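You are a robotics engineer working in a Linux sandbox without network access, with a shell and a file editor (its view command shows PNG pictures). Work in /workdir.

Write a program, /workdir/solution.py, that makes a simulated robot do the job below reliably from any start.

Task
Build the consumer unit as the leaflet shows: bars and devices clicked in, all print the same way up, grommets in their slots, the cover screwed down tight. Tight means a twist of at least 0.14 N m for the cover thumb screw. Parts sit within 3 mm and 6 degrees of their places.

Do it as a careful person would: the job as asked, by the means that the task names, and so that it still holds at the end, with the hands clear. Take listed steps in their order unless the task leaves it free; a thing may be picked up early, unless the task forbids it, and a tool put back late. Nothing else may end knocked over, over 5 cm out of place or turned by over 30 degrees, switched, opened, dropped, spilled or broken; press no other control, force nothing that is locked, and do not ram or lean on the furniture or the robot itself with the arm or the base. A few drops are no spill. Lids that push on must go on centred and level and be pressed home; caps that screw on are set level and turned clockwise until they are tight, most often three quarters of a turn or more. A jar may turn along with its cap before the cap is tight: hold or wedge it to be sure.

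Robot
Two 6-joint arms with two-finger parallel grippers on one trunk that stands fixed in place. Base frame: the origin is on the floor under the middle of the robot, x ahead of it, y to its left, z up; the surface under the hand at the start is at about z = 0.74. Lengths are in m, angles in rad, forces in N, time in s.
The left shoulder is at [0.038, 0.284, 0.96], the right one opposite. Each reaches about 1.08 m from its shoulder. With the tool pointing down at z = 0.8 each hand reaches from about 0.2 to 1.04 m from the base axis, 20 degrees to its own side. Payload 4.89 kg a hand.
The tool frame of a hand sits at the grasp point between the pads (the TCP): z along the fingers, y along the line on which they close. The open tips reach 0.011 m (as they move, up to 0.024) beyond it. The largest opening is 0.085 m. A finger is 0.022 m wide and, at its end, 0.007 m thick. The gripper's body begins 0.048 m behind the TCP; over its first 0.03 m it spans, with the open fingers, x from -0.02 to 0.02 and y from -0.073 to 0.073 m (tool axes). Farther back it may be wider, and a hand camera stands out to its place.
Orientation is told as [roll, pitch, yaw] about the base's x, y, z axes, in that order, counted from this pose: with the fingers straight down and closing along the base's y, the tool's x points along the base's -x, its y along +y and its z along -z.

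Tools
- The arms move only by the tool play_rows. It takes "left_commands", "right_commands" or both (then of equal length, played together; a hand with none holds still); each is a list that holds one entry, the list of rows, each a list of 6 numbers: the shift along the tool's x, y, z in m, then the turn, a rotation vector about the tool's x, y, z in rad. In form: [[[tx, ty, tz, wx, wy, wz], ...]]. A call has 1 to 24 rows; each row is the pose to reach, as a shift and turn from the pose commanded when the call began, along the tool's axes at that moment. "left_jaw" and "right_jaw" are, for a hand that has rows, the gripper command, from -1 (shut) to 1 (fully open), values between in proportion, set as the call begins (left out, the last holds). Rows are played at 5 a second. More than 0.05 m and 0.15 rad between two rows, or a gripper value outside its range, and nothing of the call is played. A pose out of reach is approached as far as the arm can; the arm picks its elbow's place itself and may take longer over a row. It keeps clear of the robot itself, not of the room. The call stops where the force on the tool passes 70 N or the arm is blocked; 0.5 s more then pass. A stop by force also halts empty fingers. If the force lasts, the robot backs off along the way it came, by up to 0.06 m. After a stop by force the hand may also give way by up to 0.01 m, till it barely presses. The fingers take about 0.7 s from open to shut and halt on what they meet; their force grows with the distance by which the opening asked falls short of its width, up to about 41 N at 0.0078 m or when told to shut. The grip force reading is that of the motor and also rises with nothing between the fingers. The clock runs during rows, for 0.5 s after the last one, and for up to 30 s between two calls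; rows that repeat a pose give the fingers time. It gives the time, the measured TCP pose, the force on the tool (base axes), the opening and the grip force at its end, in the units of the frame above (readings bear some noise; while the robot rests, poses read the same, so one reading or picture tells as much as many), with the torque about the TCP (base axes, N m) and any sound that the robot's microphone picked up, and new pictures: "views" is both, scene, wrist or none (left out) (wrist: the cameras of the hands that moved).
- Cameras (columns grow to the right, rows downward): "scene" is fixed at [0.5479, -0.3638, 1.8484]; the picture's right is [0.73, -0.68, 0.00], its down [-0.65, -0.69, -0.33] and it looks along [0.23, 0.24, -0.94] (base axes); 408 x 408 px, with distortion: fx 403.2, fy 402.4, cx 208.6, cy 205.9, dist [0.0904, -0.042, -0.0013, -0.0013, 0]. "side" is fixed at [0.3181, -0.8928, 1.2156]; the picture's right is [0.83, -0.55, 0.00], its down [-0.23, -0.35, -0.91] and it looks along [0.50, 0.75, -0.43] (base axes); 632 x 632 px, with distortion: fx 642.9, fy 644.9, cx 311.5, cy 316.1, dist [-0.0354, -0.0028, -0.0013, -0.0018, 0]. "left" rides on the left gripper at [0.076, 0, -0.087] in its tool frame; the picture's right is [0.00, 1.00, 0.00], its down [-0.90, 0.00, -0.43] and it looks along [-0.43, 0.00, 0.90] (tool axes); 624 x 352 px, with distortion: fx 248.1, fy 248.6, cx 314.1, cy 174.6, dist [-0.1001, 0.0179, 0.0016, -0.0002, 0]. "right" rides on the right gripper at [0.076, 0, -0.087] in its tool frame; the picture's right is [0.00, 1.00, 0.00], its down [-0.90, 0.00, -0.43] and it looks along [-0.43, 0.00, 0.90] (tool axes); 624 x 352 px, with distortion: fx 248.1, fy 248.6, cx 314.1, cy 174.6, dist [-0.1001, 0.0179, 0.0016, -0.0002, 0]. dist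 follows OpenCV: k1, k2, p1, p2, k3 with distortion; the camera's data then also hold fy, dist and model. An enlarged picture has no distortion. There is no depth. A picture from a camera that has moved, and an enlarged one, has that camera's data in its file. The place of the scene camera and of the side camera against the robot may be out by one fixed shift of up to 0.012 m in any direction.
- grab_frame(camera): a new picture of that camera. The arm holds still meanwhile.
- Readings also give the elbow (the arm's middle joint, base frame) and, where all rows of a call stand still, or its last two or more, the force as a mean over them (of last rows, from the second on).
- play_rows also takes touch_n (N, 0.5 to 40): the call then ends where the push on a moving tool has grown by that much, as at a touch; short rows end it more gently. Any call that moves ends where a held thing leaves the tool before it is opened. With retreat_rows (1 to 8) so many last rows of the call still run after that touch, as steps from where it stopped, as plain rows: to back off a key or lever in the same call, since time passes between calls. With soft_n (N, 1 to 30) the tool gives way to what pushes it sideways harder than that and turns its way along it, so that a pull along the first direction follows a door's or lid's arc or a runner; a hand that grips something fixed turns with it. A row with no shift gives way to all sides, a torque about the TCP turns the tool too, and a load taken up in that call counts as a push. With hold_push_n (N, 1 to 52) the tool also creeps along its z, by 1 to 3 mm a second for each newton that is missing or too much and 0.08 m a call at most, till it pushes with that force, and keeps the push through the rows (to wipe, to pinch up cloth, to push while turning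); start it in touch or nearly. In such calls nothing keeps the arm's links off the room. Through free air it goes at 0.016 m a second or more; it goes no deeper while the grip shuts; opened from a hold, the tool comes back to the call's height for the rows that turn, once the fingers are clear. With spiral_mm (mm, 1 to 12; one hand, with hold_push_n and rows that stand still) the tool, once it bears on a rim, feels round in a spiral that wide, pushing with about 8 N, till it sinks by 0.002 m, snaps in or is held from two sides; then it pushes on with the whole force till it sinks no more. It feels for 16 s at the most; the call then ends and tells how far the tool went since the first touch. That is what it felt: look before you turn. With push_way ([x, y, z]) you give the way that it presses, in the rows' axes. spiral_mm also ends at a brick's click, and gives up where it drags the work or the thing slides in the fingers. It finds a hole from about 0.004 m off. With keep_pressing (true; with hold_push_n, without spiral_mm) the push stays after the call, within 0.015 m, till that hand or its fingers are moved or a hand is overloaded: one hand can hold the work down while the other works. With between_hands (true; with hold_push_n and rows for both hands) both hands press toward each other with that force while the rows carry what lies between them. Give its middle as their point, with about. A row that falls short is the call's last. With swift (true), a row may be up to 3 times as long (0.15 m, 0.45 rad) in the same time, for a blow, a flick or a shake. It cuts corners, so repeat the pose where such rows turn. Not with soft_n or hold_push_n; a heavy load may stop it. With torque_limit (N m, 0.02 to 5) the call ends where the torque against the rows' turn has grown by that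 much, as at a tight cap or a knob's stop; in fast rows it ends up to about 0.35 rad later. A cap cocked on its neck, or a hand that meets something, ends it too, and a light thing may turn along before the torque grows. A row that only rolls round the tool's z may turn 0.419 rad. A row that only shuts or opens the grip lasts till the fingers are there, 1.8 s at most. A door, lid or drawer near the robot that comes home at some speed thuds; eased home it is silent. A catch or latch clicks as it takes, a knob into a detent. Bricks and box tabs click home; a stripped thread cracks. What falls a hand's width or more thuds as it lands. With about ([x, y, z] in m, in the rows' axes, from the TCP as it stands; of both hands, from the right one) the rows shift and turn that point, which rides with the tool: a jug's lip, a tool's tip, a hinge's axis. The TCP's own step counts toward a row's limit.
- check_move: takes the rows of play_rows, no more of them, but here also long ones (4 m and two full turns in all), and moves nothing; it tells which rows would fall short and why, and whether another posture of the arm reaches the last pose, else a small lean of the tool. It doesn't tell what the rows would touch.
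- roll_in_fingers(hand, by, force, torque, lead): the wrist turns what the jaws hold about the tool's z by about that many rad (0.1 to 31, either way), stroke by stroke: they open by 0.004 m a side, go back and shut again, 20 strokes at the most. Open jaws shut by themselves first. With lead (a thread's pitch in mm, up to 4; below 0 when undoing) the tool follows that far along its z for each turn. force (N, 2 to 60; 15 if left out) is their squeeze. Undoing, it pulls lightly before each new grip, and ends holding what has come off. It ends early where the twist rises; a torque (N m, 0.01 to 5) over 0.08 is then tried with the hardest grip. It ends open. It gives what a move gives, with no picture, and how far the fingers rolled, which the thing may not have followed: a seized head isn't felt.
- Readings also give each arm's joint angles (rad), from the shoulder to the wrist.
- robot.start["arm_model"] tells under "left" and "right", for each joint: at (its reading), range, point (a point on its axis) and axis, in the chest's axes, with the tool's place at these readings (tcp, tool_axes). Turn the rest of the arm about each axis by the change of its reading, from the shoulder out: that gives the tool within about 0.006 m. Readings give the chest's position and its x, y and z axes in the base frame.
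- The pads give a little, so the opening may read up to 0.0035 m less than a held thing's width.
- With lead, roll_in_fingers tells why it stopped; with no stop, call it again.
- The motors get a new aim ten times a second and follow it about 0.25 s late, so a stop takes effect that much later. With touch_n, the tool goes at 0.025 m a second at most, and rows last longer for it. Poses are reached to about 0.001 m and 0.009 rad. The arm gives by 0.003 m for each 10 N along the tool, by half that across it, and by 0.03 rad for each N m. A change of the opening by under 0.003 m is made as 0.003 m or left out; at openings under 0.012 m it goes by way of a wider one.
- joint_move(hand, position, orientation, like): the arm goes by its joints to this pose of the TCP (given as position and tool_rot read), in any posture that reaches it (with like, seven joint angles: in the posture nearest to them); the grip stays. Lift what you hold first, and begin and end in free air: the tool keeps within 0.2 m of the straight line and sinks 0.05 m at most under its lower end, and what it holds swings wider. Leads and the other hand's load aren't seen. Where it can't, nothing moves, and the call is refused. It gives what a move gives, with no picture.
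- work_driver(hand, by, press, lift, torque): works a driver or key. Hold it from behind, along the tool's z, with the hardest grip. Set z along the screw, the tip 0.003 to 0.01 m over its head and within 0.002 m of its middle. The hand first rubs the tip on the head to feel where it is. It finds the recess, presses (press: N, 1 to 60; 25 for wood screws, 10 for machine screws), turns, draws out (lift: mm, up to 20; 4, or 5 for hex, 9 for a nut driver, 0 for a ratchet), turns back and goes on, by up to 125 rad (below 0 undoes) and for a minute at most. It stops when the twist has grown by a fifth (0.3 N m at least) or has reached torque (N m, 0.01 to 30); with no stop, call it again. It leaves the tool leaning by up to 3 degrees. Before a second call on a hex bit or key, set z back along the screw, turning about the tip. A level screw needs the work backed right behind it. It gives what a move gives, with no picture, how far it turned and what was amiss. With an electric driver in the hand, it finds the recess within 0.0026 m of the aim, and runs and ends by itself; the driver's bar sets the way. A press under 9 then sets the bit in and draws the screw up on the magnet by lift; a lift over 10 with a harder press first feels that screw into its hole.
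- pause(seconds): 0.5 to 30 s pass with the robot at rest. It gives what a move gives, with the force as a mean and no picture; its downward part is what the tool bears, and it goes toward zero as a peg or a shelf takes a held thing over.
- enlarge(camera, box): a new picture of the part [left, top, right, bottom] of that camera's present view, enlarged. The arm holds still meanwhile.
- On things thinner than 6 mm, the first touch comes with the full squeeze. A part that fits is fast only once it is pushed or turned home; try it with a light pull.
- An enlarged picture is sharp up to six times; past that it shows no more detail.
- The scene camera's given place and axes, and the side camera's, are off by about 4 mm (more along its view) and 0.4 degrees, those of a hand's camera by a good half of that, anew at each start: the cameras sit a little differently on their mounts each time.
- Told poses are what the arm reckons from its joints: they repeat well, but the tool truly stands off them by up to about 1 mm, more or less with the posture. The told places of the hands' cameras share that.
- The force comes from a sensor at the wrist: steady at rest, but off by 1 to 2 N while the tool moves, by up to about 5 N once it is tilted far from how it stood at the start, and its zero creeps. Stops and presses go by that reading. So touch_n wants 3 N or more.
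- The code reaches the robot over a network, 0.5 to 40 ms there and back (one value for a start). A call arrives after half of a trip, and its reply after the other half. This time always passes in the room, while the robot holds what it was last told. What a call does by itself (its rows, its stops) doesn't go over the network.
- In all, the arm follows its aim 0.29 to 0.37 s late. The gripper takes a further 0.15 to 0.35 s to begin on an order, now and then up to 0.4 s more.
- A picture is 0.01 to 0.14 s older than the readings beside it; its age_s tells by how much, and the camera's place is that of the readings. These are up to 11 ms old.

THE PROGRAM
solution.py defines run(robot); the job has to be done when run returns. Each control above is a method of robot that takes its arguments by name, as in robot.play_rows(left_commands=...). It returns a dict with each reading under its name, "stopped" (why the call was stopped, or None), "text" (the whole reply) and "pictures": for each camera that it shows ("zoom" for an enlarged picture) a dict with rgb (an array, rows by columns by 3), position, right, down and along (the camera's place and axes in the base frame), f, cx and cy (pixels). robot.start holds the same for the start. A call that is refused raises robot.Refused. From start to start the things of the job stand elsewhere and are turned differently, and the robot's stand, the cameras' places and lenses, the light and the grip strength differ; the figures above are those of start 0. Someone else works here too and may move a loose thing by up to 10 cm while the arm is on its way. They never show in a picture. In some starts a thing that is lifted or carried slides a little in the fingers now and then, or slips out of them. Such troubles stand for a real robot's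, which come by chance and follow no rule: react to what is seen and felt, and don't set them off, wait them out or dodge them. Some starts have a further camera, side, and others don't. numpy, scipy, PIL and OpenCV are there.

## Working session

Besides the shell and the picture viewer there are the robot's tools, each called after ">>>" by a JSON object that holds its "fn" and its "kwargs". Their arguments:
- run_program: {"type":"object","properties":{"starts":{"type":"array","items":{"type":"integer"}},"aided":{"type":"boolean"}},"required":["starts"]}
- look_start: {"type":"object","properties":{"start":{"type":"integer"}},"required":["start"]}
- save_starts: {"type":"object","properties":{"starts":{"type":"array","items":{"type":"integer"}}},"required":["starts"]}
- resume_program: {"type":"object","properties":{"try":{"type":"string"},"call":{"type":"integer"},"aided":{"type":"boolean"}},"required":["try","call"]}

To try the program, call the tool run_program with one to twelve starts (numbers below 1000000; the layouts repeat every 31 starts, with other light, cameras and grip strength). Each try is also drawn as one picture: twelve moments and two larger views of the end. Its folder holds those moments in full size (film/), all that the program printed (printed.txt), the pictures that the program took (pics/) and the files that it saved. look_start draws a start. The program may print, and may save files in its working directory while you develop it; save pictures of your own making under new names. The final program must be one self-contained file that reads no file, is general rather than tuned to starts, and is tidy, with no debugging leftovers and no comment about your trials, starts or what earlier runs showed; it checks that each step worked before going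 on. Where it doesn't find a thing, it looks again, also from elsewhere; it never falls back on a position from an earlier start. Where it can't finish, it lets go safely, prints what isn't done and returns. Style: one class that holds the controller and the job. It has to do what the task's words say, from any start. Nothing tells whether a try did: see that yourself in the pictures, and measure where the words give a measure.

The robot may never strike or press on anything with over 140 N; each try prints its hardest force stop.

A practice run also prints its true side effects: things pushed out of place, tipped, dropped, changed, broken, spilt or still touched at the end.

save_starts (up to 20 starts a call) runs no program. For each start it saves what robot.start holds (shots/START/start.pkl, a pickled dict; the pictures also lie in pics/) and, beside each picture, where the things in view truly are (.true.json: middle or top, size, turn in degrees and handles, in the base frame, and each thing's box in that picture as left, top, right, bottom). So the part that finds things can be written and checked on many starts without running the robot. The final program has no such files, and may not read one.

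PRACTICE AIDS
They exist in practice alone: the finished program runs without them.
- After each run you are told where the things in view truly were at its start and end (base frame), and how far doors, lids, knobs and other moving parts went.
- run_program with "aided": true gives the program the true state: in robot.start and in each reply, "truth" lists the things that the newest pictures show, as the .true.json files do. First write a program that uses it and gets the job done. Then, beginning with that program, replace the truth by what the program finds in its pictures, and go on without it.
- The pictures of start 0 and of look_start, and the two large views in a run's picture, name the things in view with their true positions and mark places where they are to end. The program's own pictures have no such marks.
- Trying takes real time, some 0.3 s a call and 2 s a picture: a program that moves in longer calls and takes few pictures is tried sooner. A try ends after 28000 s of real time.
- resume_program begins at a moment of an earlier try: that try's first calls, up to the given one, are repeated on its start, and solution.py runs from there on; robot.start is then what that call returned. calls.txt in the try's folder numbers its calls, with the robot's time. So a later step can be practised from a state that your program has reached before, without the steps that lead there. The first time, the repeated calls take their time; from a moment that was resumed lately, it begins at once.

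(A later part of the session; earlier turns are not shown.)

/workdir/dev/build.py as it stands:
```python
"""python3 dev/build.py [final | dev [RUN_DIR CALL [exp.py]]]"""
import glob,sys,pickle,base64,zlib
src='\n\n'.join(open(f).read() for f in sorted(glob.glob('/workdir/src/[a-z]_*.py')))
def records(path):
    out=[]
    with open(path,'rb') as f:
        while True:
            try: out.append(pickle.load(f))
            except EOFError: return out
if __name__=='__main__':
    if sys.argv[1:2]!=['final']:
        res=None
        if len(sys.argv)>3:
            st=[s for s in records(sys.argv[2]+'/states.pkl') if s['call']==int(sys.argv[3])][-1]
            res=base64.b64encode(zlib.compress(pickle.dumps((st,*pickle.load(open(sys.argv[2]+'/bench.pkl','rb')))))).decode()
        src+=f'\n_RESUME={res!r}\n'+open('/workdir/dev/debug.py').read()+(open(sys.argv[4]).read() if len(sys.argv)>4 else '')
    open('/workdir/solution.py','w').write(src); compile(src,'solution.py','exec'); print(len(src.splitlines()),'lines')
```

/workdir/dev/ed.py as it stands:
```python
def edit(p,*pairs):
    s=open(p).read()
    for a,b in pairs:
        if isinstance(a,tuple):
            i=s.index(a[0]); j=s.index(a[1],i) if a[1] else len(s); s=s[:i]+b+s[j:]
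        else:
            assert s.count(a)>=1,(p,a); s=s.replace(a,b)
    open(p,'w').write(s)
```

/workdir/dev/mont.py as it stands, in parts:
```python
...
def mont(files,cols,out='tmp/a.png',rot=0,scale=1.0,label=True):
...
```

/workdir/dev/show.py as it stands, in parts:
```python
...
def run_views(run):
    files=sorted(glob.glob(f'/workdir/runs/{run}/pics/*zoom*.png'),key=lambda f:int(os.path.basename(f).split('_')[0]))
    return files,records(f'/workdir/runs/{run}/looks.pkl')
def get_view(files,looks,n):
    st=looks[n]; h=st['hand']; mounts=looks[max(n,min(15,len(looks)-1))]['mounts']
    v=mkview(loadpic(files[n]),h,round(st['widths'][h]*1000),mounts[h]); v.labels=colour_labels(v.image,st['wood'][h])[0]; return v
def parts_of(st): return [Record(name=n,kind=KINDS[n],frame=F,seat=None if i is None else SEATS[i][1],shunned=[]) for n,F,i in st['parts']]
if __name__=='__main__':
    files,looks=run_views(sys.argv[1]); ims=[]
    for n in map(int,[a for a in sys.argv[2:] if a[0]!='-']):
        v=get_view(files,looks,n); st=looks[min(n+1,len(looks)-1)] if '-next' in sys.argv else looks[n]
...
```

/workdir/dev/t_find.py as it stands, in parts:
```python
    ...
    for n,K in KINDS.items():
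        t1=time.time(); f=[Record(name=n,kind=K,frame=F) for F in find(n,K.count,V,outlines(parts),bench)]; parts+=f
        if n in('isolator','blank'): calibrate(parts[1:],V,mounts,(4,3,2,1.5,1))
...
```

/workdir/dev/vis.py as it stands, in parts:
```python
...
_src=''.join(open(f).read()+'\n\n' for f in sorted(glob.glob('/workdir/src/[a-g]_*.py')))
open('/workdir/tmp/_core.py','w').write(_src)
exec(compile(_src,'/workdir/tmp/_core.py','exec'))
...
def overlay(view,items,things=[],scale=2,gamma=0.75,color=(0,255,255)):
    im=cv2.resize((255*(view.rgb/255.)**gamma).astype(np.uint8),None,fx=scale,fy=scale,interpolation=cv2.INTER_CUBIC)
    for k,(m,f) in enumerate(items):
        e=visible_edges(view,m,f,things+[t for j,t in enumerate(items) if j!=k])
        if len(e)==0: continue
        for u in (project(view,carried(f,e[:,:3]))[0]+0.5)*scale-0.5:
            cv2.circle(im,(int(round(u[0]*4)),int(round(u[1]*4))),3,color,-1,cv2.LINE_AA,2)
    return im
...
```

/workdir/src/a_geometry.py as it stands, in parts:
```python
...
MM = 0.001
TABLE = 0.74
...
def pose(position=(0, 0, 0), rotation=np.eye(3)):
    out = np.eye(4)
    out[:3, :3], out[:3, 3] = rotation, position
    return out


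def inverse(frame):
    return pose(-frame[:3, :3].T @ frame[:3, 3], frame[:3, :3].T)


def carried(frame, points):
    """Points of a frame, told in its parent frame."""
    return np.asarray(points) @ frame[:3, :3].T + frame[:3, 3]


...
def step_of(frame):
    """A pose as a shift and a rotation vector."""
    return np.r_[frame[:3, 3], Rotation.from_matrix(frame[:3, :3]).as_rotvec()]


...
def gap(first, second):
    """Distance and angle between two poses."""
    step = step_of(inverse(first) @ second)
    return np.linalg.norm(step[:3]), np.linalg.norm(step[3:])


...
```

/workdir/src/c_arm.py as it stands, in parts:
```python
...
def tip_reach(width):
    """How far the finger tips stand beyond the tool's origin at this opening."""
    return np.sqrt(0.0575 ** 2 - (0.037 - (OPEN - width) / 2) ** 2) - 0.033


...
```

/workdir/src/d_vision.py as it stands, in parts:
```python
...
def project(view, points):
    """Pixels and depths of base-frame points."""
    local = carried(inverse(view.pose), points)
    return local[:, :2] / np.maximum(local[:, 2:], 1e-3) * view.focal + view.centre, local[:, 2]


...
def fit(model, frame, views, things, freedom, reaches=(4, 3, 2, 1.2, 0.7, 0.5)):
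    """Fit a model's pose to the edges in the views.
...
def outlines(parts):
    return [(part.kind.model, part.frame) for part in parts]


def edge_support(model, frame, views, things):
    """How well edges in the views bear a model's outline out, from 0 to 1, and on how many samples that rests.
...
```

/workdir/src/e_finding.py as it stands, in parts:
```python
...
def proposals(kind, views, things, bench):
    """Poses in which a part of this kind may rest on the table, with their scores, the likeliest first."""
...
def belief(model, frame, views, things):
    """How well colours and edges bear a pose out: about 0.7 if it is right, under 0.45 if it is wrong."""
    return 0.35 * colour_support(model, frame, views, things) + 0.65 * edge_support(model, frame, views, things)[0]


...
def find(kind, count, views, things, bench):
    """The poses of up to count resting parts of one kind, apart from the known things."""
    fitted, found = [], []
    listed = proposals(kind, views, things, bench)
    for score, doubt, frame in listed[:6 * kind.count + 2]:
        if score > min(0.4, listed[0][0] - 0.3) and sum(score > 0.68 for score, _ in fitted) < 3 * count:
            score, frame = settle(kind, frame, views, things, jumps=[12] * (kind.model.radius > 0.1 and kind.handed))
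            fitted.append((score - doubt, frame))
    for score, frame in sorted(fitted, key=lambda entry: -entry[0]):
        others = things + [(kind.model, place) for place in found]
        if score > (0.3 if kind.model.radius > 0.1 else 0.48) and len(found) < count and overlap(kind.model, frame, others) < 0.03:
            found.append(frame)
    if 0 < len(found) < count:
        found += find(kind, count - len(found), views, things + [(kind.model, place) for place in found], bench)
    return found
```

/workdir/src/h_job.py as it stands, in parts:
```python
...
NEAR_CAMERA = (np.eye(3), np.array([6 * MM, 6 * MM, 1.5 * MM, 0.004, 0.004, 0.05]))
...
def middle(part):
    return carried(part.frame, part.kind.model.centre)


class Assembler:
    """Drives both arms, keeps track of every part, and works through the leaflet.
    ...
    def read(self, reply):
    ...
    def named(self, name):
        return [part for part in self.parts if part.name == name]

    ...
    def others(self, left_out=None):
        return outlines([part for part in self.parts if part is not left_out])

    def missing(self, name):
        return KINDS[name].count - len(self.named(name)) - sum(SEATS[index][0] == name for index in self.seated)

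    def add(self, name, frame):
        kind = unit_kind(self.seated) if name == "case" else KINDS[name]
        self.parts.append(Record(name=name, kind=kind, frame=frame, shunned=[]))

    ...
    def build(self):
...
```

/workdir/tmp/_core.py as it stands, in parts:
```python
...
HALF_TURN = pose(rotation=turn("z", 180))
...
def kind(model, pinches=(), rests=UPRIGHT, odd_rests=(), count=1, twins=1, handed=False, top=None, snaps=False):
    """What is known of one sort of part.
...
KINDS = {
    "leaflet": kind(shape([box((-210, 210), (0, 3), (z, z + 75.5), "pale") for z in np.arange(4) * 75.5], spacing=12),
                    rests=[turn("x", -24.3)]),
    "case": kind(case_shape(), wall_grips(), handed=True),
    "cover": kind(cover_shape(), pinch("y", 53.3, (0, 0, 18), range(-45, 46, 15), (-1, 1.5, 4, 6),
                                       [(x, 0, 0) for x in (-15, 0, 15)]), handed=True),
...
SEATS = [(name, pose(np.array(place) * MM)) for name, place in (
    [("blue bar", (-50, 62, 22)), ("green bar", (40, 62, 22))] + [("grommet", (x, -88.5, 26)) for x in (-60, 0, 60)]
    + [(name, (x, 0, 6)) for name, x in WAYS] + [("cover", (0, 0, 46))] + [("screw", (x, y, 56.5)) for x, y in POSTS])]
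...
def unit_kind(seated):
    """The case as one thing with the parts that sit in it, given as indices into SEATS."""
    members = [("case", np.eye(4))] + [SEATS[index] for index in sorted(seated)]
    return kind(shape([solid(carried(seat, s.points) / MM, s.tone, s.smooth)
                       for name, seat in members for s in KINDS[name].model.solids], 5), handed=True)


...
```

```bash
cd /workdir; sed -n 290,541p src/h_job.py
```

```text
        aside, near = holder.frame[:3, 0] * MM * (part.name in dict(WAYS)), LEAD_INS.get(part.name, 0.012)
        self.travel(hand, shifted(holder.frame @ seat @ self.held.grip, LIFT * UP))
        target = self.aim(holder, seat)
        self.line(hand, shifted(target, LIFT * UP + 2 * aside))
        if self.feel(hand, shifted(target, near * UP + 2 * aside)) > 2.5 * MM:
            part.shunned.append(target)
            raise RuntimeError(f"the {part.name} met something over its seat")
        for nudge in ((0, 0), (0, 0), (1, 0), (0, 1), (0, -1), (-1, 0)):
            target = shifted(self.aim(holder, seat), 0.2 * aside + holder.frame[:3, :2] @ nudge * MM)
            self.feel(hand, shifted(target, near * UP), 2 * MM)
            self.feel(hand, shifted(target, -3 * MM * UP), 2 * MM)
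            if self.tools[hand][2, 3] < target[2, 3] + 3.5 * MM:
                return
            self.line(hand, shifted(target, near * UP + aside), 0.01)
        part.shunned.append(target)
        raise RuntimeError(f"the {part.name} does not go into its seat")

    def push_home(self, hand, kind):
        """Push down, ever harder if the part has to click, and ease off again."""
        for force in (20, 30, 38, 45) if kind.snaps else (8,):
            if kind.snaps and self.snapped or self.push_down(hand, force):
                break
        self.push_down(hand, 2)

    def press(self, hand, part):
        """Press a part that stands in its seat home with shut fingers."""
        above, axes = self.tools[hand], self.tools[hand][:3, :3]
        edge = np.array([-0.011 * np.clip(10 * axes[2, 0], -1, 1), 0, tip_reach(0.0)])
        target = pose(carried(part.frame, np.array(part.kind.top) * MM) - axes @ edge, axes)
        self.line(hand, shifted(target, 0.03 * UP), opening=0.0)
        self.feel(hand, shifted(target, -0.02 * UP), 3 * MM)
        self.push_home(hand, part.kind)
        self.line(hand, above, 0.015)
        self.set_jaws(hand, 0.06)

    def misfit(self, hand, part, seat):
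        """How far, and by what angle, a part stands off its seat in the case."""
        case, model = self.first("case"), part.kind.model
        view = self.look(hand, carried(part.frame, model.corners + np.sign(model.corners - model.centre) * [0.03, 0.03, 0]))
        place = self.measure_holder(case, view) @ seat
        score, frame = settle(part.kind, part.frame, [view], self.others(part), ANY_WAY)
        if score < 0.35:
            raise RuntimeError(f"the {part.name} is not seen in its seat")
        part.frame = case.frame @ seat @ inverse(place) @ frame
        return gap(place @ pose(model.centre), frame @ pose(model.centre))

    def mark_seated(self, part, index):
        self.seated |= {index}
        self.parts = [other for other in self.parts if other is not part]
        self.first("case").kind = unit_kind(self.seated)

    def seat_part(self, move, index):
        """Put the held part into its seat in the case, and check that it is home."""
        hand, part, case = move.hand, move.part, self.first("case")
        self.snapped = False
        self.lower_into(case, inverse(case.frame) @ move.goal @ move.twin)
        if not move.short:
            self.push_home(hand, part.kind)
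        if part.name == "screw":
            self.held = None
            self.mark_seated(part, index)
            self.roll(hand, 3 * np.pi)
            return self.rise(hand)
        self.release(hand)
        for attempt in range(3):
            distance, angle = self.misfit(hand, part, SEATS[index][1] @ move.twin)
            slack = 2 if self.snapped else 0 if part.kind.snaps else 1
            if distance < 2.5 * MM * slack and angle < 0.08 * slack:
                return self.mark_seated(part, index)
            if attempt < 2 and part.kind.top and angle < 0.2:
                self.press(hand, part)
        raise RuntimeError(f"the {part.name} is not home in its seat")

    def roll(self, hand, angle):
        """Turn a screw clockwise in the fingers. True if it got tight."""
        reply = self.read(self.robot.roll_in_fingers(hand=hand, by=angle, torque=TIGHT, lead=PITCH))
        return "rose to the torque" in str(reply["stopped"])

    # ------------------------------------------------------------ the leaflet's steps

    def stops(self, part, land):
        """The poses in which a part may be set down."""
        holes = [shifted(stand.frame @ hole, STAND_DROP * UP) for stand in self.named("stand") for hole in STAND_HOLES]
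        holes = [hole for hole in holes if part.name == "screw" and under(land, MM, hole[:3, 3])[0] < hole[2, 3]]
        return np.array(holes + list(table_stops(part.kind, land, self.bench))).reshape(-1, 4, 4)

    def move_to_seat(self, part, seat):
        land = terrain(self.others(part))
        goal = shifted(self.first("case").frame @ seat, THREAD_LENGTH * UP * (part.name == "screw"))
        goals = [(goal, 0)] + [(shifted(goal, GROMMET_DROP * UP), 5)] * (part.name == "grommet")
        move = plan(part, goals, land, lambda: self.stops(part, land))
        if move:
            move.short = move.goal is not goal
        return move

    def move_aside(self, parts, place):
        """A move that takes the first of these parts that can be taken away from a place."""
        for part in parts:
            land = terrain(self.others(part))
            frames = self.stops(part, land)
            move = plan(part, [], land, lambda: frames[np.linalg.norm(frames[:, :2, 3] - place[:2], axis=1) > 0.17])
            if move:
                return move
        return None

    def neighbours(self, part, within):
        """The loose parts near this one, the nearest first."""
        def distance(other):
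            return np.linalg.norm((middle(other) - middle(part))[:2])

        return sorted((other for other in self.parts if other is not part and other.name not in FIXTURES
                       and distance(other) < within), key=distance)

    def carry_out(self, move, index=None):
        if self.grasp(move):
            self.held = move
            self.line(move.hand, shifted(self.tools[move.hand], LIFT * UP), 0.02)
            if move.final:
                self.seat_part(move, index)
            else:
                self.set_down(move.goal @ move.twin)

    def advance(self, index):
        """Make one move towards filling a seat. True once it is filled."""
        if index in self.seated:
            return True
        (name, seat), case = SEATS[index], self.first("case")
        self.first(name)
        strays = [part for part in self.neighbours(case, 0.2)
                  if (np.abs(carried(inverse(case.frame), middle(part))[:2]) < case.kind.model.corners[-1, :2]).all()]
        move = self.move_aside([part for part in strays if part.name != name], middle(case))
        if not move:
            wanted = [part for part in strays if part.name == name] or self.named(name)
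            move = min(filter(None, (self.move_to_seat(part, seat) for part in wanted)), key=lambda entry: entry.cost, default=None)
            move = move or self.move_aside(self.neighbours(wanted[0], 0.17), middle(wanted[0]))
        if not move:
            raise RuntimeError(f"there is no way to take the {name}")
        self.carry_out(move, index)
        return index in self.seated

    def draw_case_near(self, index):
        """Slide the case towards where an upright hand reaches both of its posts. True once it is there."""
        case = self.first("case")
        rim, free = carried(case.frame, KINDS["case"].model.edges[:, :3]), terrain(self.others(case))

        def suits(shift, spare):
            places = carried(shifted(case.frame, shift), np.array([(x, y, 0) for x, y in POSTS]) * MM)
            reaches = [np.linalg.norm((place - arm_base(nearest_hand(place)))[:2]) for place in places]
            cover_reach = np.linalg.norm((case.frame[:3, 3] + shift - arm_base("left"))[:2]) - 0.02
            return max(*reaches, cover_reach) < UPRIGHT_REACH - spare

        if suits(np.zeros(3), 0):
            return True
        shifts = sorted((np.array([x, y, 0]) * 0.01 for x in range(-16, 3) for y in range(-20, 21)), key=np.linalg.norm)
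        shift = next((shift for shift in shifts if suits(shift, 0.008) and all(
            under(free, MM, rim + share * shift)[:, 0].max() < TABLE + 2 * MM for share in (0.3, 0.6, 1))), None)
        if shift is None:
            move = self.move_aside([part for part in self.neighbours(case, 0.3) if part.name != "cover"], middle(case))
            if not move:
                raise RuntimeError("there is no room to slide the case")
            return self.carry_out(move)
        grips, empty = grip_table("case"), Record(name="case", kind=KINDS["case"], shunned=case.shunned)
        land = terrain(self.others(case) + [(KINDS[name].model, case.frame @ seat) for name, seat in SEATS[:index]])
        costs = grip_costs(empty, [case.frame], land)[0][0] + grip_costs(empty, [shifted(case.frame, shift)])[0][0]
        lever = np.cross((case.frame @ grips.tools)[:, :3, 3] - case.frame[:3, 3], unit(shift))[:, 2]
        h, g = np.unravel_index((costs + grips.weakness + (lever / 0.025) ** 2).argmin(), costs.shape)
        move = Record(part=case, hand=HANDS[h], start=case.frame, grip=grips.tools[g], width=grips.widths[g])
        if self.grasp(move):
            self.line(move.hand, shifted(self.tools[move.hand], shift), 0.005)
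            case.frame = level(self.tools[move.hand] @ inverse(move.grip))
            self.release(move.hand)
            self.measure_holder(case, self.look(move.hand))
        return False

    def tighten(self, index):
        """Turn a screw that stands in its post till it is down and tight. True if it is."""
        case, seat, model = self.first("case"), SEATS[index][1], KINDS["screw"].model
        hand, tight = nearest_hand((case.frame @ seat)[:3, 3]), False
        self.travel(hand, pose((case.frame @ seat)[:3, 3] + 0.07 * UP, self.upright(hand, case.frame @ seat)), 0.02 + PLAY)
        for _ in range(8):
            view = self.look(hand)
            place = self.measure_holder(case, view) @ seat
            things = [(unit_kind(self.seated - {index}).model, case.frame)]
            frame = fit(model, shifted(place, THREAD_LENGTH / 2 * UP), [view], things, IN_HOLE)
            proud = np.clip(frame[2, 3] - place[2, 3], 0, THREAD_LENGTH)
            if tight and proud < 2.5 * MM:
                break
            target = pose(place[:3, 3] + (proud + 4 * MM + tip_reach(0.02)) * UP, self.upright(hand, place))
            self.line(hand, pose((*target[:2, 3], self.tools[hand][2, 3]), target[:3, :3]), opening=0.02 + PLAY)
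            if self.feel(hand, target) > 2.5 * MM:
                raise RuntimeError("the fingers met something on their way to the screw")
            tight = self.roll(hand, 6 * np.pi)
            self.line(hand, shifted(self.tools[hand], 0.03 * UP), 0.015)
        else:
            raise RuntimeError("the screw does not get tight")
        self.line(hand, shifted(self.tools[hand], 0.06 * UP))
        return True

    def upright(self, hand, frame):
        """The axes of a hand that points straight down at a place, with its wrist in the middle of its range."""
        away = frame[:3, 3] - arm_base(hand)
        return turn("z", np.degrees(np.arctan2(away[1], away[0]))) @ POINT_DOWN

    def recover(self):
        """Put down what is still between the fingers, and get both hands clear."""
        move, self.held = self.held, None
        if move:
            self.set_jaws(move.hand, 0.0)
        if move and self.widths[move.hand] > 4 * MM and not hasattr(move, "rescued"):
            self.held, move.width, move.rescued = move, self.widths[move.hand], True
            self.line(move.hand, shifted(self.tools[move.hand], max(TABLE + 0.13 - middle(move.part)[2], 0) * UP), 0.02)
            land = terrain(self.others(move.part))
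            frames = (np.vstack([self.stops(move.part, land), move.start[None]])[:, None] @ move.part.kind.twins).reshape(-1, 4, 4)
            costs = posture_costs(move.hand, frames @ move.grip, np.full(len(frames), move.width), land, [])
            self.set_down(frames[costs.argmin()] if costs.min() < np.inf else move.start)
        for hand in HANDS:
            self.set_jaws(hand, self.widths[hand] + PLAY)
            self.rise(hand)

    def persist(self, step, index):
        """Repeat a step till it is done, and look again after each trouble. False if it cannot be done."""
        for _ in range(20):
            try:
                if self.unsure:
                    self.recover()
                    self.survey()
                    self.unsure = False
                if step(index):
                    return True
            except (RuntimeError, self.robot.Refused) as trouble:
                print(f"Looking again: {trouble}.")
                self.unsure = True
        return False

    def withdraw(self, index):
        self.recover()
        for hand in HANDS:
            self.swing(hand, PARK[hand])
        return True

    def build(self):
        for index, (name, _) in enumerate(SEATS):
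            steps = [self.draw_case_near] * (name == "cover") + [self.advance] + [self.tighten] * (name == "screw")
            if not all(self.persist(step, index) for step in steps):
                print(f"Not done: the {name} and all that follows it.")
                break
        self.unsure = False
        self.persist(self.withdraw, None)


def run(robot):
    Assembler(robot).build()
```

```bash
cd /workdir; cat > dev/debug.py <<'EOF'


# ================================================================ DEV ONLY
import pickle, time, copy, traceback, builtins
_T0=time.time(); _LOG=open('log.txt','w'); _A=[None]; _LOOKS=[]; _N=[0,0]; _R=[{}]; _HOOK=[None]
def _log(*a):
    _LOG.write(f"{_N[0]:4d} {_R[0].get('time_s',0):6.0f} "+' '.join(str(x) for x in a)+'\n'); _LOG.flush()
def _mm(v): return '['+' '.join(f'{x:.1f}' for x in np.asarray(v)*1000)+']'
def _st(T): s=step_of(T); return _mm(s[:3])+'['+' '.join(f'{x:.1f}' for x in np.degrees(s[3:]))+']'
def _tilt(T): return int(round(np.degrees(np.arccos(np.clip(-T[2,2],-1,1)))*np.sign(T[2,0]+1e-9)))
def _r(x): return round(float(x),2)
def print(*a):
    _log('PRINT',*a); _N[1]+=1
    if _N[1]<9 or 'Not done' in a[0]: builtins.print(_N[0],str(a[0]).replace('Looking again: ','')[:80])
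def _state(a): return dict(parts=[(p.name,p.frame) for p in a.parts],lost=[(p.name,p.frame) for p in a.lost],seated=sorted(a.seated),mounts=dict(a.mounts),wood=dict(a.wood),surveys=a.surveys,
    held=a.held and (a.held.part.name,a.held.hand,a.held.grip,a.held.width),tools=dict(a.tools),widths=dict(a.widths),call=_N[0])
class _Robot:
    def __init__(s,r): s._r=r; s.start=r.start; s.Refused=r.Refused
    def __getattr__(s,n):
        f=getattr(s._r,n)
        def g(**k):
            if _HOOK[0]: _HOOK[0](n,k)
            r=f(**k); _N[0]+=1
            if 'time_s' in r: _R[0]=r
            if r.get('truth'): _A[0]=r['truth']
            if r.get('heard') or (r.get('stopped') and 'as much as was asked' not in r['stopped']): _log('  !',n,r.get('heard') or '',(r.get('stopped') or '')[:160])
            return r
        return g
def _wrap(name):
    def deco(w):
        f=getattr(Assembler,name); setattr(Assembler,name,lambda s,*a,**k: w(f,s,*a,**k))
    return deco
@_wrap('look')
def _(f,s,hand,points=None):
    v=f(s,hand,points); v.n=len(_LOOKS); _LOOKS.append(dict(_state(s),hand=hand,truth=_A[0])); pickle.dump(_LOOKS[-1],_LF); _LF.flush(); return v
_LF=open('looks.pkl','wb'); _SF=open('states.pkl','wb')
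@_wrap('survey')
def _(f,s):
    t=time.time(); n=len(_LOOKS); f(s); _log('survey',f'#{n}',round(time.time()-t),'s; missing',[n for n in KINDS if s.missing(n)],'case',[_st(c.frame) for c in s.named('case')],*([_st(m) for m in s.mounts.values()] if s.surveys==1 else []))
    pickle.dump((s.bench,{h:{k:v for k,v in l.items() if k in('f','cx','cy')} for h,l in s.lenses.items()}),open('bench.pkl','wb'))
@_wrap('hunt')
def _(f,s,lost,views):
    t=time.time(); n=len(_LOOKS); r=f(s,lost,views); _log(' hunt',f'#{n}..{len(_LOOKS)}',lost.name,'last',_mm(middle(lost)),r,round(time.time()-t),'s',[_st(p.frame) for p in s.named(lost.name)]); return r
_search=search
def search(name,around,width,views,things):
    t=time.time(); r=_search(name,around,width,views,things); _log('  search',name,width,_r(r[0]),_st(r[1]),round(time.time()-t),'s'); return r
for _name in ('advance','tighten','draw_case_near'):
    @_wrap(_name)
    def _(f,s,index,_name=_name):
        pickle.dump(_state(s),_SF); _SF.flush(); _log('==',_name if _name!='advance' else '',index,SEATS[index][0],'real',round(time.time()-_T0)); return f(s,index)
@_wrap('grasp')
def _(f,s,m):
    end=getattr(m,'goal',m.start)@getattr(m,'twin',np.eye(4))@m.grip
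    _log('move',m.part.name,m.hand,'w',round(m.width*1000),'tilt',_tilt(m.start@m.grip),'>',_tilt(end),'cost',round(getattr(m,'cost',0),1),'final' if getattr(m,'final',0) else '','from',_mm(m.start[:3,3]),'tip',_mm(carried(m.grip,[0,0,tip_reach(m.width)])))
    r=f(s,m); _log(' grasp',r,'w',s.widths[m.hand],'F',_R[0][m.hand+'_wrist_force']); return r
@_wrap('confirm')
def _(f,s,p,views):
    old=p.frame; r=f(s,p,views); d,a=gap(old,p.frame)
    if len(views)==1 or r<0.6: _log(' confirm',f'#{views[0].n}',p.name,_r(r),_st(inverse(old)@p.frame) if d>1.5*MM or a>0.03 else '')
    return r
@_wrap('measure_held')
def _(f,s,v):
    old=s.held.grip; p=s.held.part; c=pose(p.kind.model.centre)
    try: f(s,v)
    finally: _log(' held',f'#{v.n}',*[_r(belief(p.kind.model,F,[v],s.others(p))) for F in [p.frame]+[p.frame@HALF_TURN]*p.kind.handed],_st(inverse(c)@old@inverse(s.held.grip)@c))
@_wrap('measure_holder')
def _(f,s,h,v):
    old=h.frame
    try: F=f(s,h,v)
    except RuntimeError: F=fit(h.kind.model,old,[v],s.others(h),NEAR_CAMERA); raise
    finally: a,n=edge_support(h.kind.model,F,[v],s.others(h)); _log(' holder',f'#{v.n}',_r(a),int(n),_st(inverse(old)@F))
    return F
@_wrap('feel')
def _(f,s,hand,T,stride=0.005):
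    n=_N[0]; r=f(s,hand,T,stride)
    if r>1.5*MM or _N[0]-n>2: _log(' feel calls',_N[0]-n,'off',_mm(s.tools[hand][:3,3]-T[:3,3]),'F',_R[0][hand+'_wrist_force'])
    return r
@_wrap('push_down')
def _(f,s,hand,F):
    a=s.tools[hand]; r=f(s,hand,F)
    if F>2: _log(' push',F,_mm(s.tools[hand][:3,3]-a[:3,3]),'F',_R[0][hand+'_wrist_force'],'w',s.widths[hand])
    return r
@_wrap('misfit')
def _(f,s,hand,p,seat):
    r=f(s,hand,p,seat); c=pose(p.kind.model.centre); _log(' misfit',_st(inverse(s.named('case')[0].frame@seat@c)@p.frame@c),'snapped',s.snapped); return r
@_wrap('roll')
def _(f,s,hand,angle):
    z=s.tools[hand][2,3]; r=f(s,hand,angle); _log(' roll',round(angle,1),r,'z',_mm([z-TABLE,s.tools[hand][2,3]-TABLE]),'w',s.widths[hand],_R[0]['text'].split('\n')[-1][:200]); return r
@_wrap('recover')
def _(f,s):
    if s.held: _log('recover',s.held.part.name,'w',s.widths[s.held.hand],'at',_mm(middle(s.held.part)))
    f(s)
def _restore(a,st,bench):
    a.seated=frozenset(st['seated'])
    for n,F in st['parts']: a.add(n,F)
    a.lost=[Record(name=n,kind=KINDS[n],frame=F,shunned=[]) for n,F in st['lost']]
    a.mounts.update(st['mounts']); a.wood=st['wood']; a.surveys=st['surveys']; a.bench=bench; a.unsure=False
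def run(robot):
    r=_Robot(robot); _R[0]=robot.start
    if _RESUME:
        import base64,zlib
        st,bench,lenses=pickle.loads(zlib.decompress(base64.b64decode(_RESUME)))
        r.start=dict(robot.start,pictures={h:dict(l,rgb=np.zeros((352,624,3))) for h,l in lenses.items()}); _N[0]=st['call']
    a=Assembler(r)
    if _RESUME: _restore(a,st,bench)
    try: _EXP(a) if _EXP else a.build()
    except SystemExit: pass
    except Exception: _log(traceback.format_exc()); builtins.print(traceback.format_exc()[-600:])
    builtins.print('seated',len(a.seated),'troubles',_N[1],'real',round(time.time()-_T0))
_EXP=None
EOF
python3 - <<'EOF'
import sys; sys.path.insert(0,'dev')
from ed import edit
edit('dev/show.py',(("def parts_of","if __name__"),'''def parts_of(st):
    if 'seated' not in st: return [Record(name=n,kind=KINDS[n],frame=F,shunned=[]) for n,F,i in st['parts']]
    return [Record(name=n,kind=unit_kind(frozenset(st['seated'])) if n=='case' else KINDS[n],frame=F,shunned=[]) for n,F in st['parts']]
'''))
edit('dev/scene.py',("m.body","m.solids"))
edit('dev/t_find.py',("find(n,K.count","find(K,K.count"))
edit('dev/build.py',("if len(sys.argv)>3:","if len(sys.argv)>3 and sys.argv[2]!='-':"))
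EOF
python3 dev/build.py; cat dev/data.py; ls runs runs/012_start2; cat > dev/t_search.py <<'EOF'
import sys,time; sys.path.insert(0,'/workdir/dev')
from show import *
files,looks=run_views('012_start2'); print(len(files),len(looks))
n=len(looks); st=looks[-1]
print([(p[0],p[2]) for p in st['parts']])
EOF
python3 dev/t_search.py; tail -30 runs/012_start2/log.txt | cut -c1-200
```

```text
1764 lines
from vis import *
sys.path.insert(0,'/workdir')
from show_true import things as true_things
NAME={'blue neutral bar':'blue bar','blue plug-on breaker':'blue breaker','green plug-on breaker':'green breaker','red plug-on breaker':'red breaker','yellow plug-on breaker':'yellow breaker','cable entry grommet':'grommet','consumer unit case':'case','consumer unit cover':'cover','grey way blank':'blank','main isolator':'isolator','residual current device':'RCD'}
STARTS=[0,1,2,3,4,5,6,7,8,9,13,14]
def survey_views(s):
    fs=sorted(glob.glob(f'/workdir/runs/009_start{s}/pics/*zoom.png'))
    return [mkview(loadpic(f),'left' if k<7 else 'right') for k,f in enumerate(fs)]
def true_poses(s):
    """candidates for each true thing"""
    out=[]
    for t in true_things(s):
        k=NAME.get(t['name'])
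        if not k: print('?',t['name']); continue
        K=KINDS[k]; c=np.array(t['centre']); cands=[]
        rests=[K.rests[0]] if t['tilt']<45 else K.rests[1:3 if 'bar' not in k else 2]
        for r in rests:
            for f in(0,180):
                F=pose(rotation=turn('z',t['yaw']+f))@r; m=carried(F,K.model.centre); F[:2,3]+=c[:2]-m[:2]; cands.append(F)
        out.append((k,cands,t))
    return out
ON_TABLE=(np.eye(3),np.array([.01,.01,1e-5,1e-4,1e-4,.2]))
runs:
002_start0
003_start0
004_start0
005_start0
006_start0
007_start0
008_start0
008_start31
008_start62
009_start0
009_start1
009_start13
009_start14
009_start2
009_start3
009_start4
009_start5
009_start6
009_start7
009_start8
009_start9
010_start3
011_start3
012_start0
012_start1
012_start2
012_start3
013_start0
014_start0
015_start0

runs/012_start2:
bench.pkl
calls.txt
film
film.png
log.txt
looks.pkl
pics
printed.txt
solution.py
states.pkl
271 271
[('leaflet', None), ('case', None), ('cover', None), ('RCD', None), ('red breaker', None), ('yellow breaker', None), ('blue breaker', None), ('blue breaker', None), ('green breaker', None), ('green breaker', None), ('blank', None), ('blank', None), ('blue bar', 0), ('stand', None), ('grommet', 3), ('grommet', 2), ('screw', None), ('screw', None), ('green bar', 1), ('grommet', 4)]
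 493  855.5 == isolator [-90.0 0.0 6.0] real 940
 493  855.5 PRINT Looking again: the isolator is not found.
 526  915.2 survey 52 s; missing ['isolator'] ['[-1.0 0.3 -1.6][-0.1 0.2 -0.1]', '[-0.5 -2.8 -1.4][-0.2 0.1 0.1]'] case ['[889.2 117.2 740.0][0.0 -0.0 -92.2]']
 526  915.2 == isolator [-90.0 0.0 6.0] real 996
 526  915.2 PRINT Looking again: the isolator is not found.
 558  967.2 survey 46 s; missing ['isolator'] ['[-1.0 0.3 -1.6][-0.1 0.2 -0.1]', '[-0.5 -2.8 -1.4][-0.2 0.1 0.1]'] case ['[889.2 117.4 740.0][0.0 -0.0 -92.2]']
 558  967.2 == isolator [-90.0 0.0 6.0] real 1047
 558  967.2 PRINT Looking again: the isolator is not found.
 590 1016.1 survey 49 s; missing ['isolator'] ['[-1.0 0.3 -1.6][-0.1 0.2 -0.1]', '[-0.5 -2.8 -1.4][-0.2 0.1 0.1]'] case ['[889.4 117.3 740.0][0.0 -0.0 -92.1]']
 590 1016.1 == isolator [-90.0 0.0 6.0] real 1100
 590 1016.1 PRINT Looking again: the isolator is not found.
 623 1077.2 survey 58 s; missing ['isolator'] ['[-1.0 0.3 -1.6][-0.1 0.2 -0.1]', '[-0.5 -2.8 -1.4][-0.2 0.1 0.1]'] case ['[889.3 117.0 740.0][0.0 -0.0 -92.2]']
 623 1077.2 == isolator [-90.0 0.0 6.0] real 1163
 623 1077.2 PRINT Looking again: the isolator is not found.
 655 1125.9 survey 49 s; missing ['isolator'] ['[-1.0 0.3 -1.6][-0.1 0.2 -0.1]', '[-0.5 -2.8 -1.4][-0.2 0.1 0.1]'] case ['[889.3 117.5 740.0][0.0 -0.0 -92.2]']
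 655 1125.9 == isolator [-90.0 0.0 6.0] real 1217
 655 1125.9 PRINT Looking again: the isolator is not found.
 687 1176.1 survey 52 s; missing ['isolator'] ['[-1.0 0.3 -1.6][-0.1 0.2 -0.1]', '[-0.5 -2.8 -1.4][-0.2 0.1 0.1]'] case ['[889.2 117.3 740.0][0.0 -0.0 -92.1]']
 687 1176.1 == isolator [-90.0 0.0 6.0] real 1275
 687 1176.1 PRINT Looking again: the isolator is not found.
 721 1243.6 survey 63 s; missing ['isolator'] ['[-1.0 0.3 -1.6][-0.1 0.2 -0.1]', '[-0.5 -2.8 -1.4][-0.2 0.1 0.1]'] case ['[889.2 117.2 740.0][0.0 -0.0 -92.2]']
 721 1243.6 == isolator [-90.0 0.0 6.0] real 1344
 721 1243.6 PRINT Looking again: the isolator is not found.
 753 1295.8 survey 52 s; missing ['isolator'] ['[-1.0 0.3 -1.6][-0.1 0.2 -0.1]', '[-0.5 -2.8 -1.4][-0.2 0.1 0.1]'] case ['[889.2 117.5 740.0][0.0 -0.0 -92.2]']
 753 1295.8 == isolator [-90.0 0.0 6.0] real 1401
 753 1295.8 PRINT Looking again: the isolator is not found.
 787 1361.1 survey 63 s; missing ['isolator'] ['[-1.0 0.3 -1.6][-0.1 0.2 -0.1]', '[-0.5 -2.8 -1.4][-0.2 0.1 0.1]'] case ['[889.0 117.0 740.0][0.0 -0.0 -92.2]']
 787 1361.1 == isolator [-90.0 0.0 6.0] real 1469
 787 1361.1 PRINT Looking again: the isolator is not found.
 789 1368.7 PRINT Not done: the isolator and all that follows it.
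```

```bash
cd /workdir; cat > dev/t_search.py <<'EOF'
import sys,time; sys.path.insert(0,'/workdir/dev')
from show import *
files,looks=run_views('012_start2'); n=len(looks); st=looks[-1]
V=[get_view(files,looks,k) for k in range(n-14,n)]
P=[Record(name=nm,kind=unit_kind(frozenset(range(5))) if nm=='case' else KINDS[nm],frame=F) for nm,F,i in st['parts'] if i is None]
around=np.array([0.88,0.17,TABLE+.02])
def central(v):
    u,d=project(v,around[None]); return np.linalg.norm(u[0]-v.centre)/v.focal
V=sorted(V,key=central)[:4]; print([round(central(v),2) for v in V],V[0].image.shape)
for k in range(3):
    t=time.time(); sc,F=search('isolator',around,0.03,V,outlines(P)); print(round(sc,2),carried(F,KINDS['isolator'].model.centre),F[2,:3].round(2),round(time.time()-t,1))
mont([overlay(v,[(KINDS['isolator'].model,F)],outlines(P),scale=1) for v in V],2,out='/workdir/tmp/v.png')
EOF
time python3 dev/t_search.py
```

```text
[np.float64(0.27), np.float64(0.51), np.float64(0.57), np.float64(0.68)] (350, 624, 3)
0.77 [0.8957 0.1832 0.7699] [ 1.   -0.    0.01] 4.9
0.77 [0.8957 0.1832 0.7699] [1.   0.   0.01] 4.5
0.77 [0.8957 0.1832 0.7699] [1.   0.   0.01] 4.3
real	0m17.006s
user	0m22.434s
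sys	0m1.471s
```

```bash
cd /workdir; export OMP_NUM_THREADS=1 OPENBLAS_NUM_THREADS=1; (timeout 560 python3 dev/t_find.py 0 1 2 3 4 5 > tmp/fa.txt 2>&1 &  timeout 560 python3 dev/t_find.py 6 7 8 9 13 14 > tmp/fb.txt 2>&1; wait); cut -c1-220 tmp/fa.txt tmp/fb.txt
```

```text
Traceback (most recent call last):
  File "/workdir/dev/t_find.py", line 7, in <module>
    t1=time.time(); f=[Record(name=n,kind=K,frame=F) for F in find(K,K.count,V,outlines(parts),bench)]; parts+=f
                                                              ~~~~^^^^^^^^^^^^^^^^^^^^^^^^^^^^^^^^^^^
  File "/workdir/tmp/_core.py", line 800, in find
    score, frame = settle(kind, frame, views, things, jumps=[12] * (kind.model.radius > 0.1 and kind.handed))
                                                            ~~~~~^~~~~~~~~~~~~~~~~~~~~~~~~~~~~~~~~~~~~~~~~~~
TypeError: can't multiply sequence by non-int of type 'numpy.bool'
Traceback (most recent call last):
  File "/workdir/dev/t_find.py", line 7, in <module>
    t1=time.time(); f=[Record(name=n,kind=K,frame=F) for F in find(K,K.count,V,outlines(parts),bench)]; parts+=f
                                                              ~~~~^^^^^^^^^^^^^^^^^^^^^^^^^^^^^^^^^^^
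  File "/workdir/tmp/_core.py", line 800, in find
    score, frame = settle(kind, frame, views, things, jumps=[12] * (kind.model.radius > 0.1 and kind.handed))
                                                            ~~~~~^~~~~~~~~~~~~~~~~~~~~~~~~~~~~~~~~~~~~~~~~~~
TypeError: can't multiply sequence by non-int of type 'numpy.bool'
```

```bash
cd /workdir; python3 - <<'EOF'
import sys; sys.path.insert(0,'dev')
from ed import edit
edit('src/e_finding.py',("""    listed = proposals(kind, views, things, bench)
""","""    listed, large = proposals(kind, views, things, bench), kind.model.radius > 0.1
"""),("jumps=[12] * (kind.model.radius > 0.1 and kind.handed))","jumps=[12] if large and kind.handed else [])"),
("(0.3 if kind.model.radius > 0.1 else 0.48)","(0.3 if large else 0.48)"))
edit('dev/vis.py',("open('/workdir/tmp/_core.py','w').write(_src)","if not os.path.exists('/workdir/tmp/_core.py') or open('/workdir/tmp/_core.py').read()!=_src: open('/workdir/tmp/_core.py','w').write(_src)"))
EOF
export OMP_NUM_THREADS=1 OPENBLAS_NUM_THREADS=1; (timeout 560 python3 dev/t_find.py 0 1 2 3 4 5 > tmp/fa.txt 2>&1 &  timeout 560 python3 dev/t_find.py 6 7 8 9 13 14 > tmp/fb.txt 2>&1; wait); cut -c1-220 tmp/fa.txt tmp/fb.txt
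```

```text
0 time 41 min score [(0.57, 'screw'), (0.63, 'isolator'), (0.68, 'blue bar')] [array([-0.6, -0.1, -0.7, -2.3,  2.2,  1.6]), array([ 0.8, -0.6,  4.4, -1.4, -5.1,  1.8])]
1 time 38 min score [(0.63, 'leaflet'), (0.66, 'blank'), (0.67, 'screw')] [array([ 2. , -0.7, -2.1, -1.5,  2.8, -0.1]), array([ 0.8, -1.1, -2.2,  7.1, -1.4,  3.1])]
2 time 37 min score [(0.58, 'grommet'), (0.58, 'leaflet'), (0.69, 'isolator')] [array([-1.2, -0.1, -1.8, -3. ,  4.1, -2.3]), array([-0.3, -2.5, -1.6, -2.6,  0.9,  1.4])]
3 time 41 min score [(0.63, 'leaflet'), (0.68, 'screw'), (0.71, 'grommet')] [array([-0.2,  1. ,  2.9,  0.7, -3.5,  1.8]), array([-0.9, -0.8, -0.1,  0. ,  6.6, -2.4])]
4 time 40 min score [(0.65, 'leaflet'), (0.66, 'screw'), (0.72, 'screw')] [array([ 1.1,  2. ,  0.8, -2.2, -3.4, -1.5]), array([ 2.5, -0.4, -2.6,  2. ,  1.8, -1.4])]
5 RCD BAD [0.77] [4.6 7. ] 7.5
5 time 41 min score [(0.49, 'leaflet'), (0.63, 'grommet'), (0.64, 'screw')] [array([ 1.6,  1.4,  8. ,  1.4,  1.4, -0.8]), array([-1.1, -0.5, -2. ,  1.6,  0.7,  6.2])]
6 time 37 min score [(0.66, 'green breaker'), (0.66, 'isolator'), (0.67, 'screw')] [array([-0.1,  1. , -0. ,  5.7, -2. , -0.7]), array([-0.7, -0.3, -4. ,  2. , -0.3, -1.5])]
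7 time 38 min score [(0.6, 'leaflet'), (0.61, 'isolator'), (0.61, 'screw')] [array([ 1.8, -0.8, -2.2, -0.6,  0.5, -3.2]), array([-0.8,  1.8, -0.2,  1.4,  0.1,  0.9])]
8 time 39 min score [(0.56, 'leaflet'), (0.69, 'blank'), (0.69, 'screw')] [array([ 1.6,  0.4, -2.2,  1.9, -3.2, -0.7]), array([-0.3, -2.5,  3.2,  3.6, -0.9,  1.7])]
9 time 40 min score [(0.62, 'leaflet'), (0.71, 'green bar'), (0.72, 'screw')] [array([ 1.2, -0.3, -4.4, -5.8,  2.5, -0.8]), array([-1.3,  0.9, -1.9,  1.3, -0.5,  1.7])]
13 screw BAD [0.74] [] 8.9
13 time 39 min score [(0.6, 'leaflet'), (0.69, 'grommet'), (0.7, 'grommet')] [array([-1. ,  0.4,  1.1, -0.7,  1.7, -1.9]), array([ 0.4,  1.9, -0.8,  4. ,  2.5,  0.3])]
14 time 41 min score [(0.62, 'green breaker'), (0.65, 'yellow breaker'), (0.66, 'blank')] [array([ 0.1, -2.4, -0.5,  0.4,  1. , -3.3]), array([-0.6,  1.9, -0.8, -5.7,  3.5, -0.4])]
```

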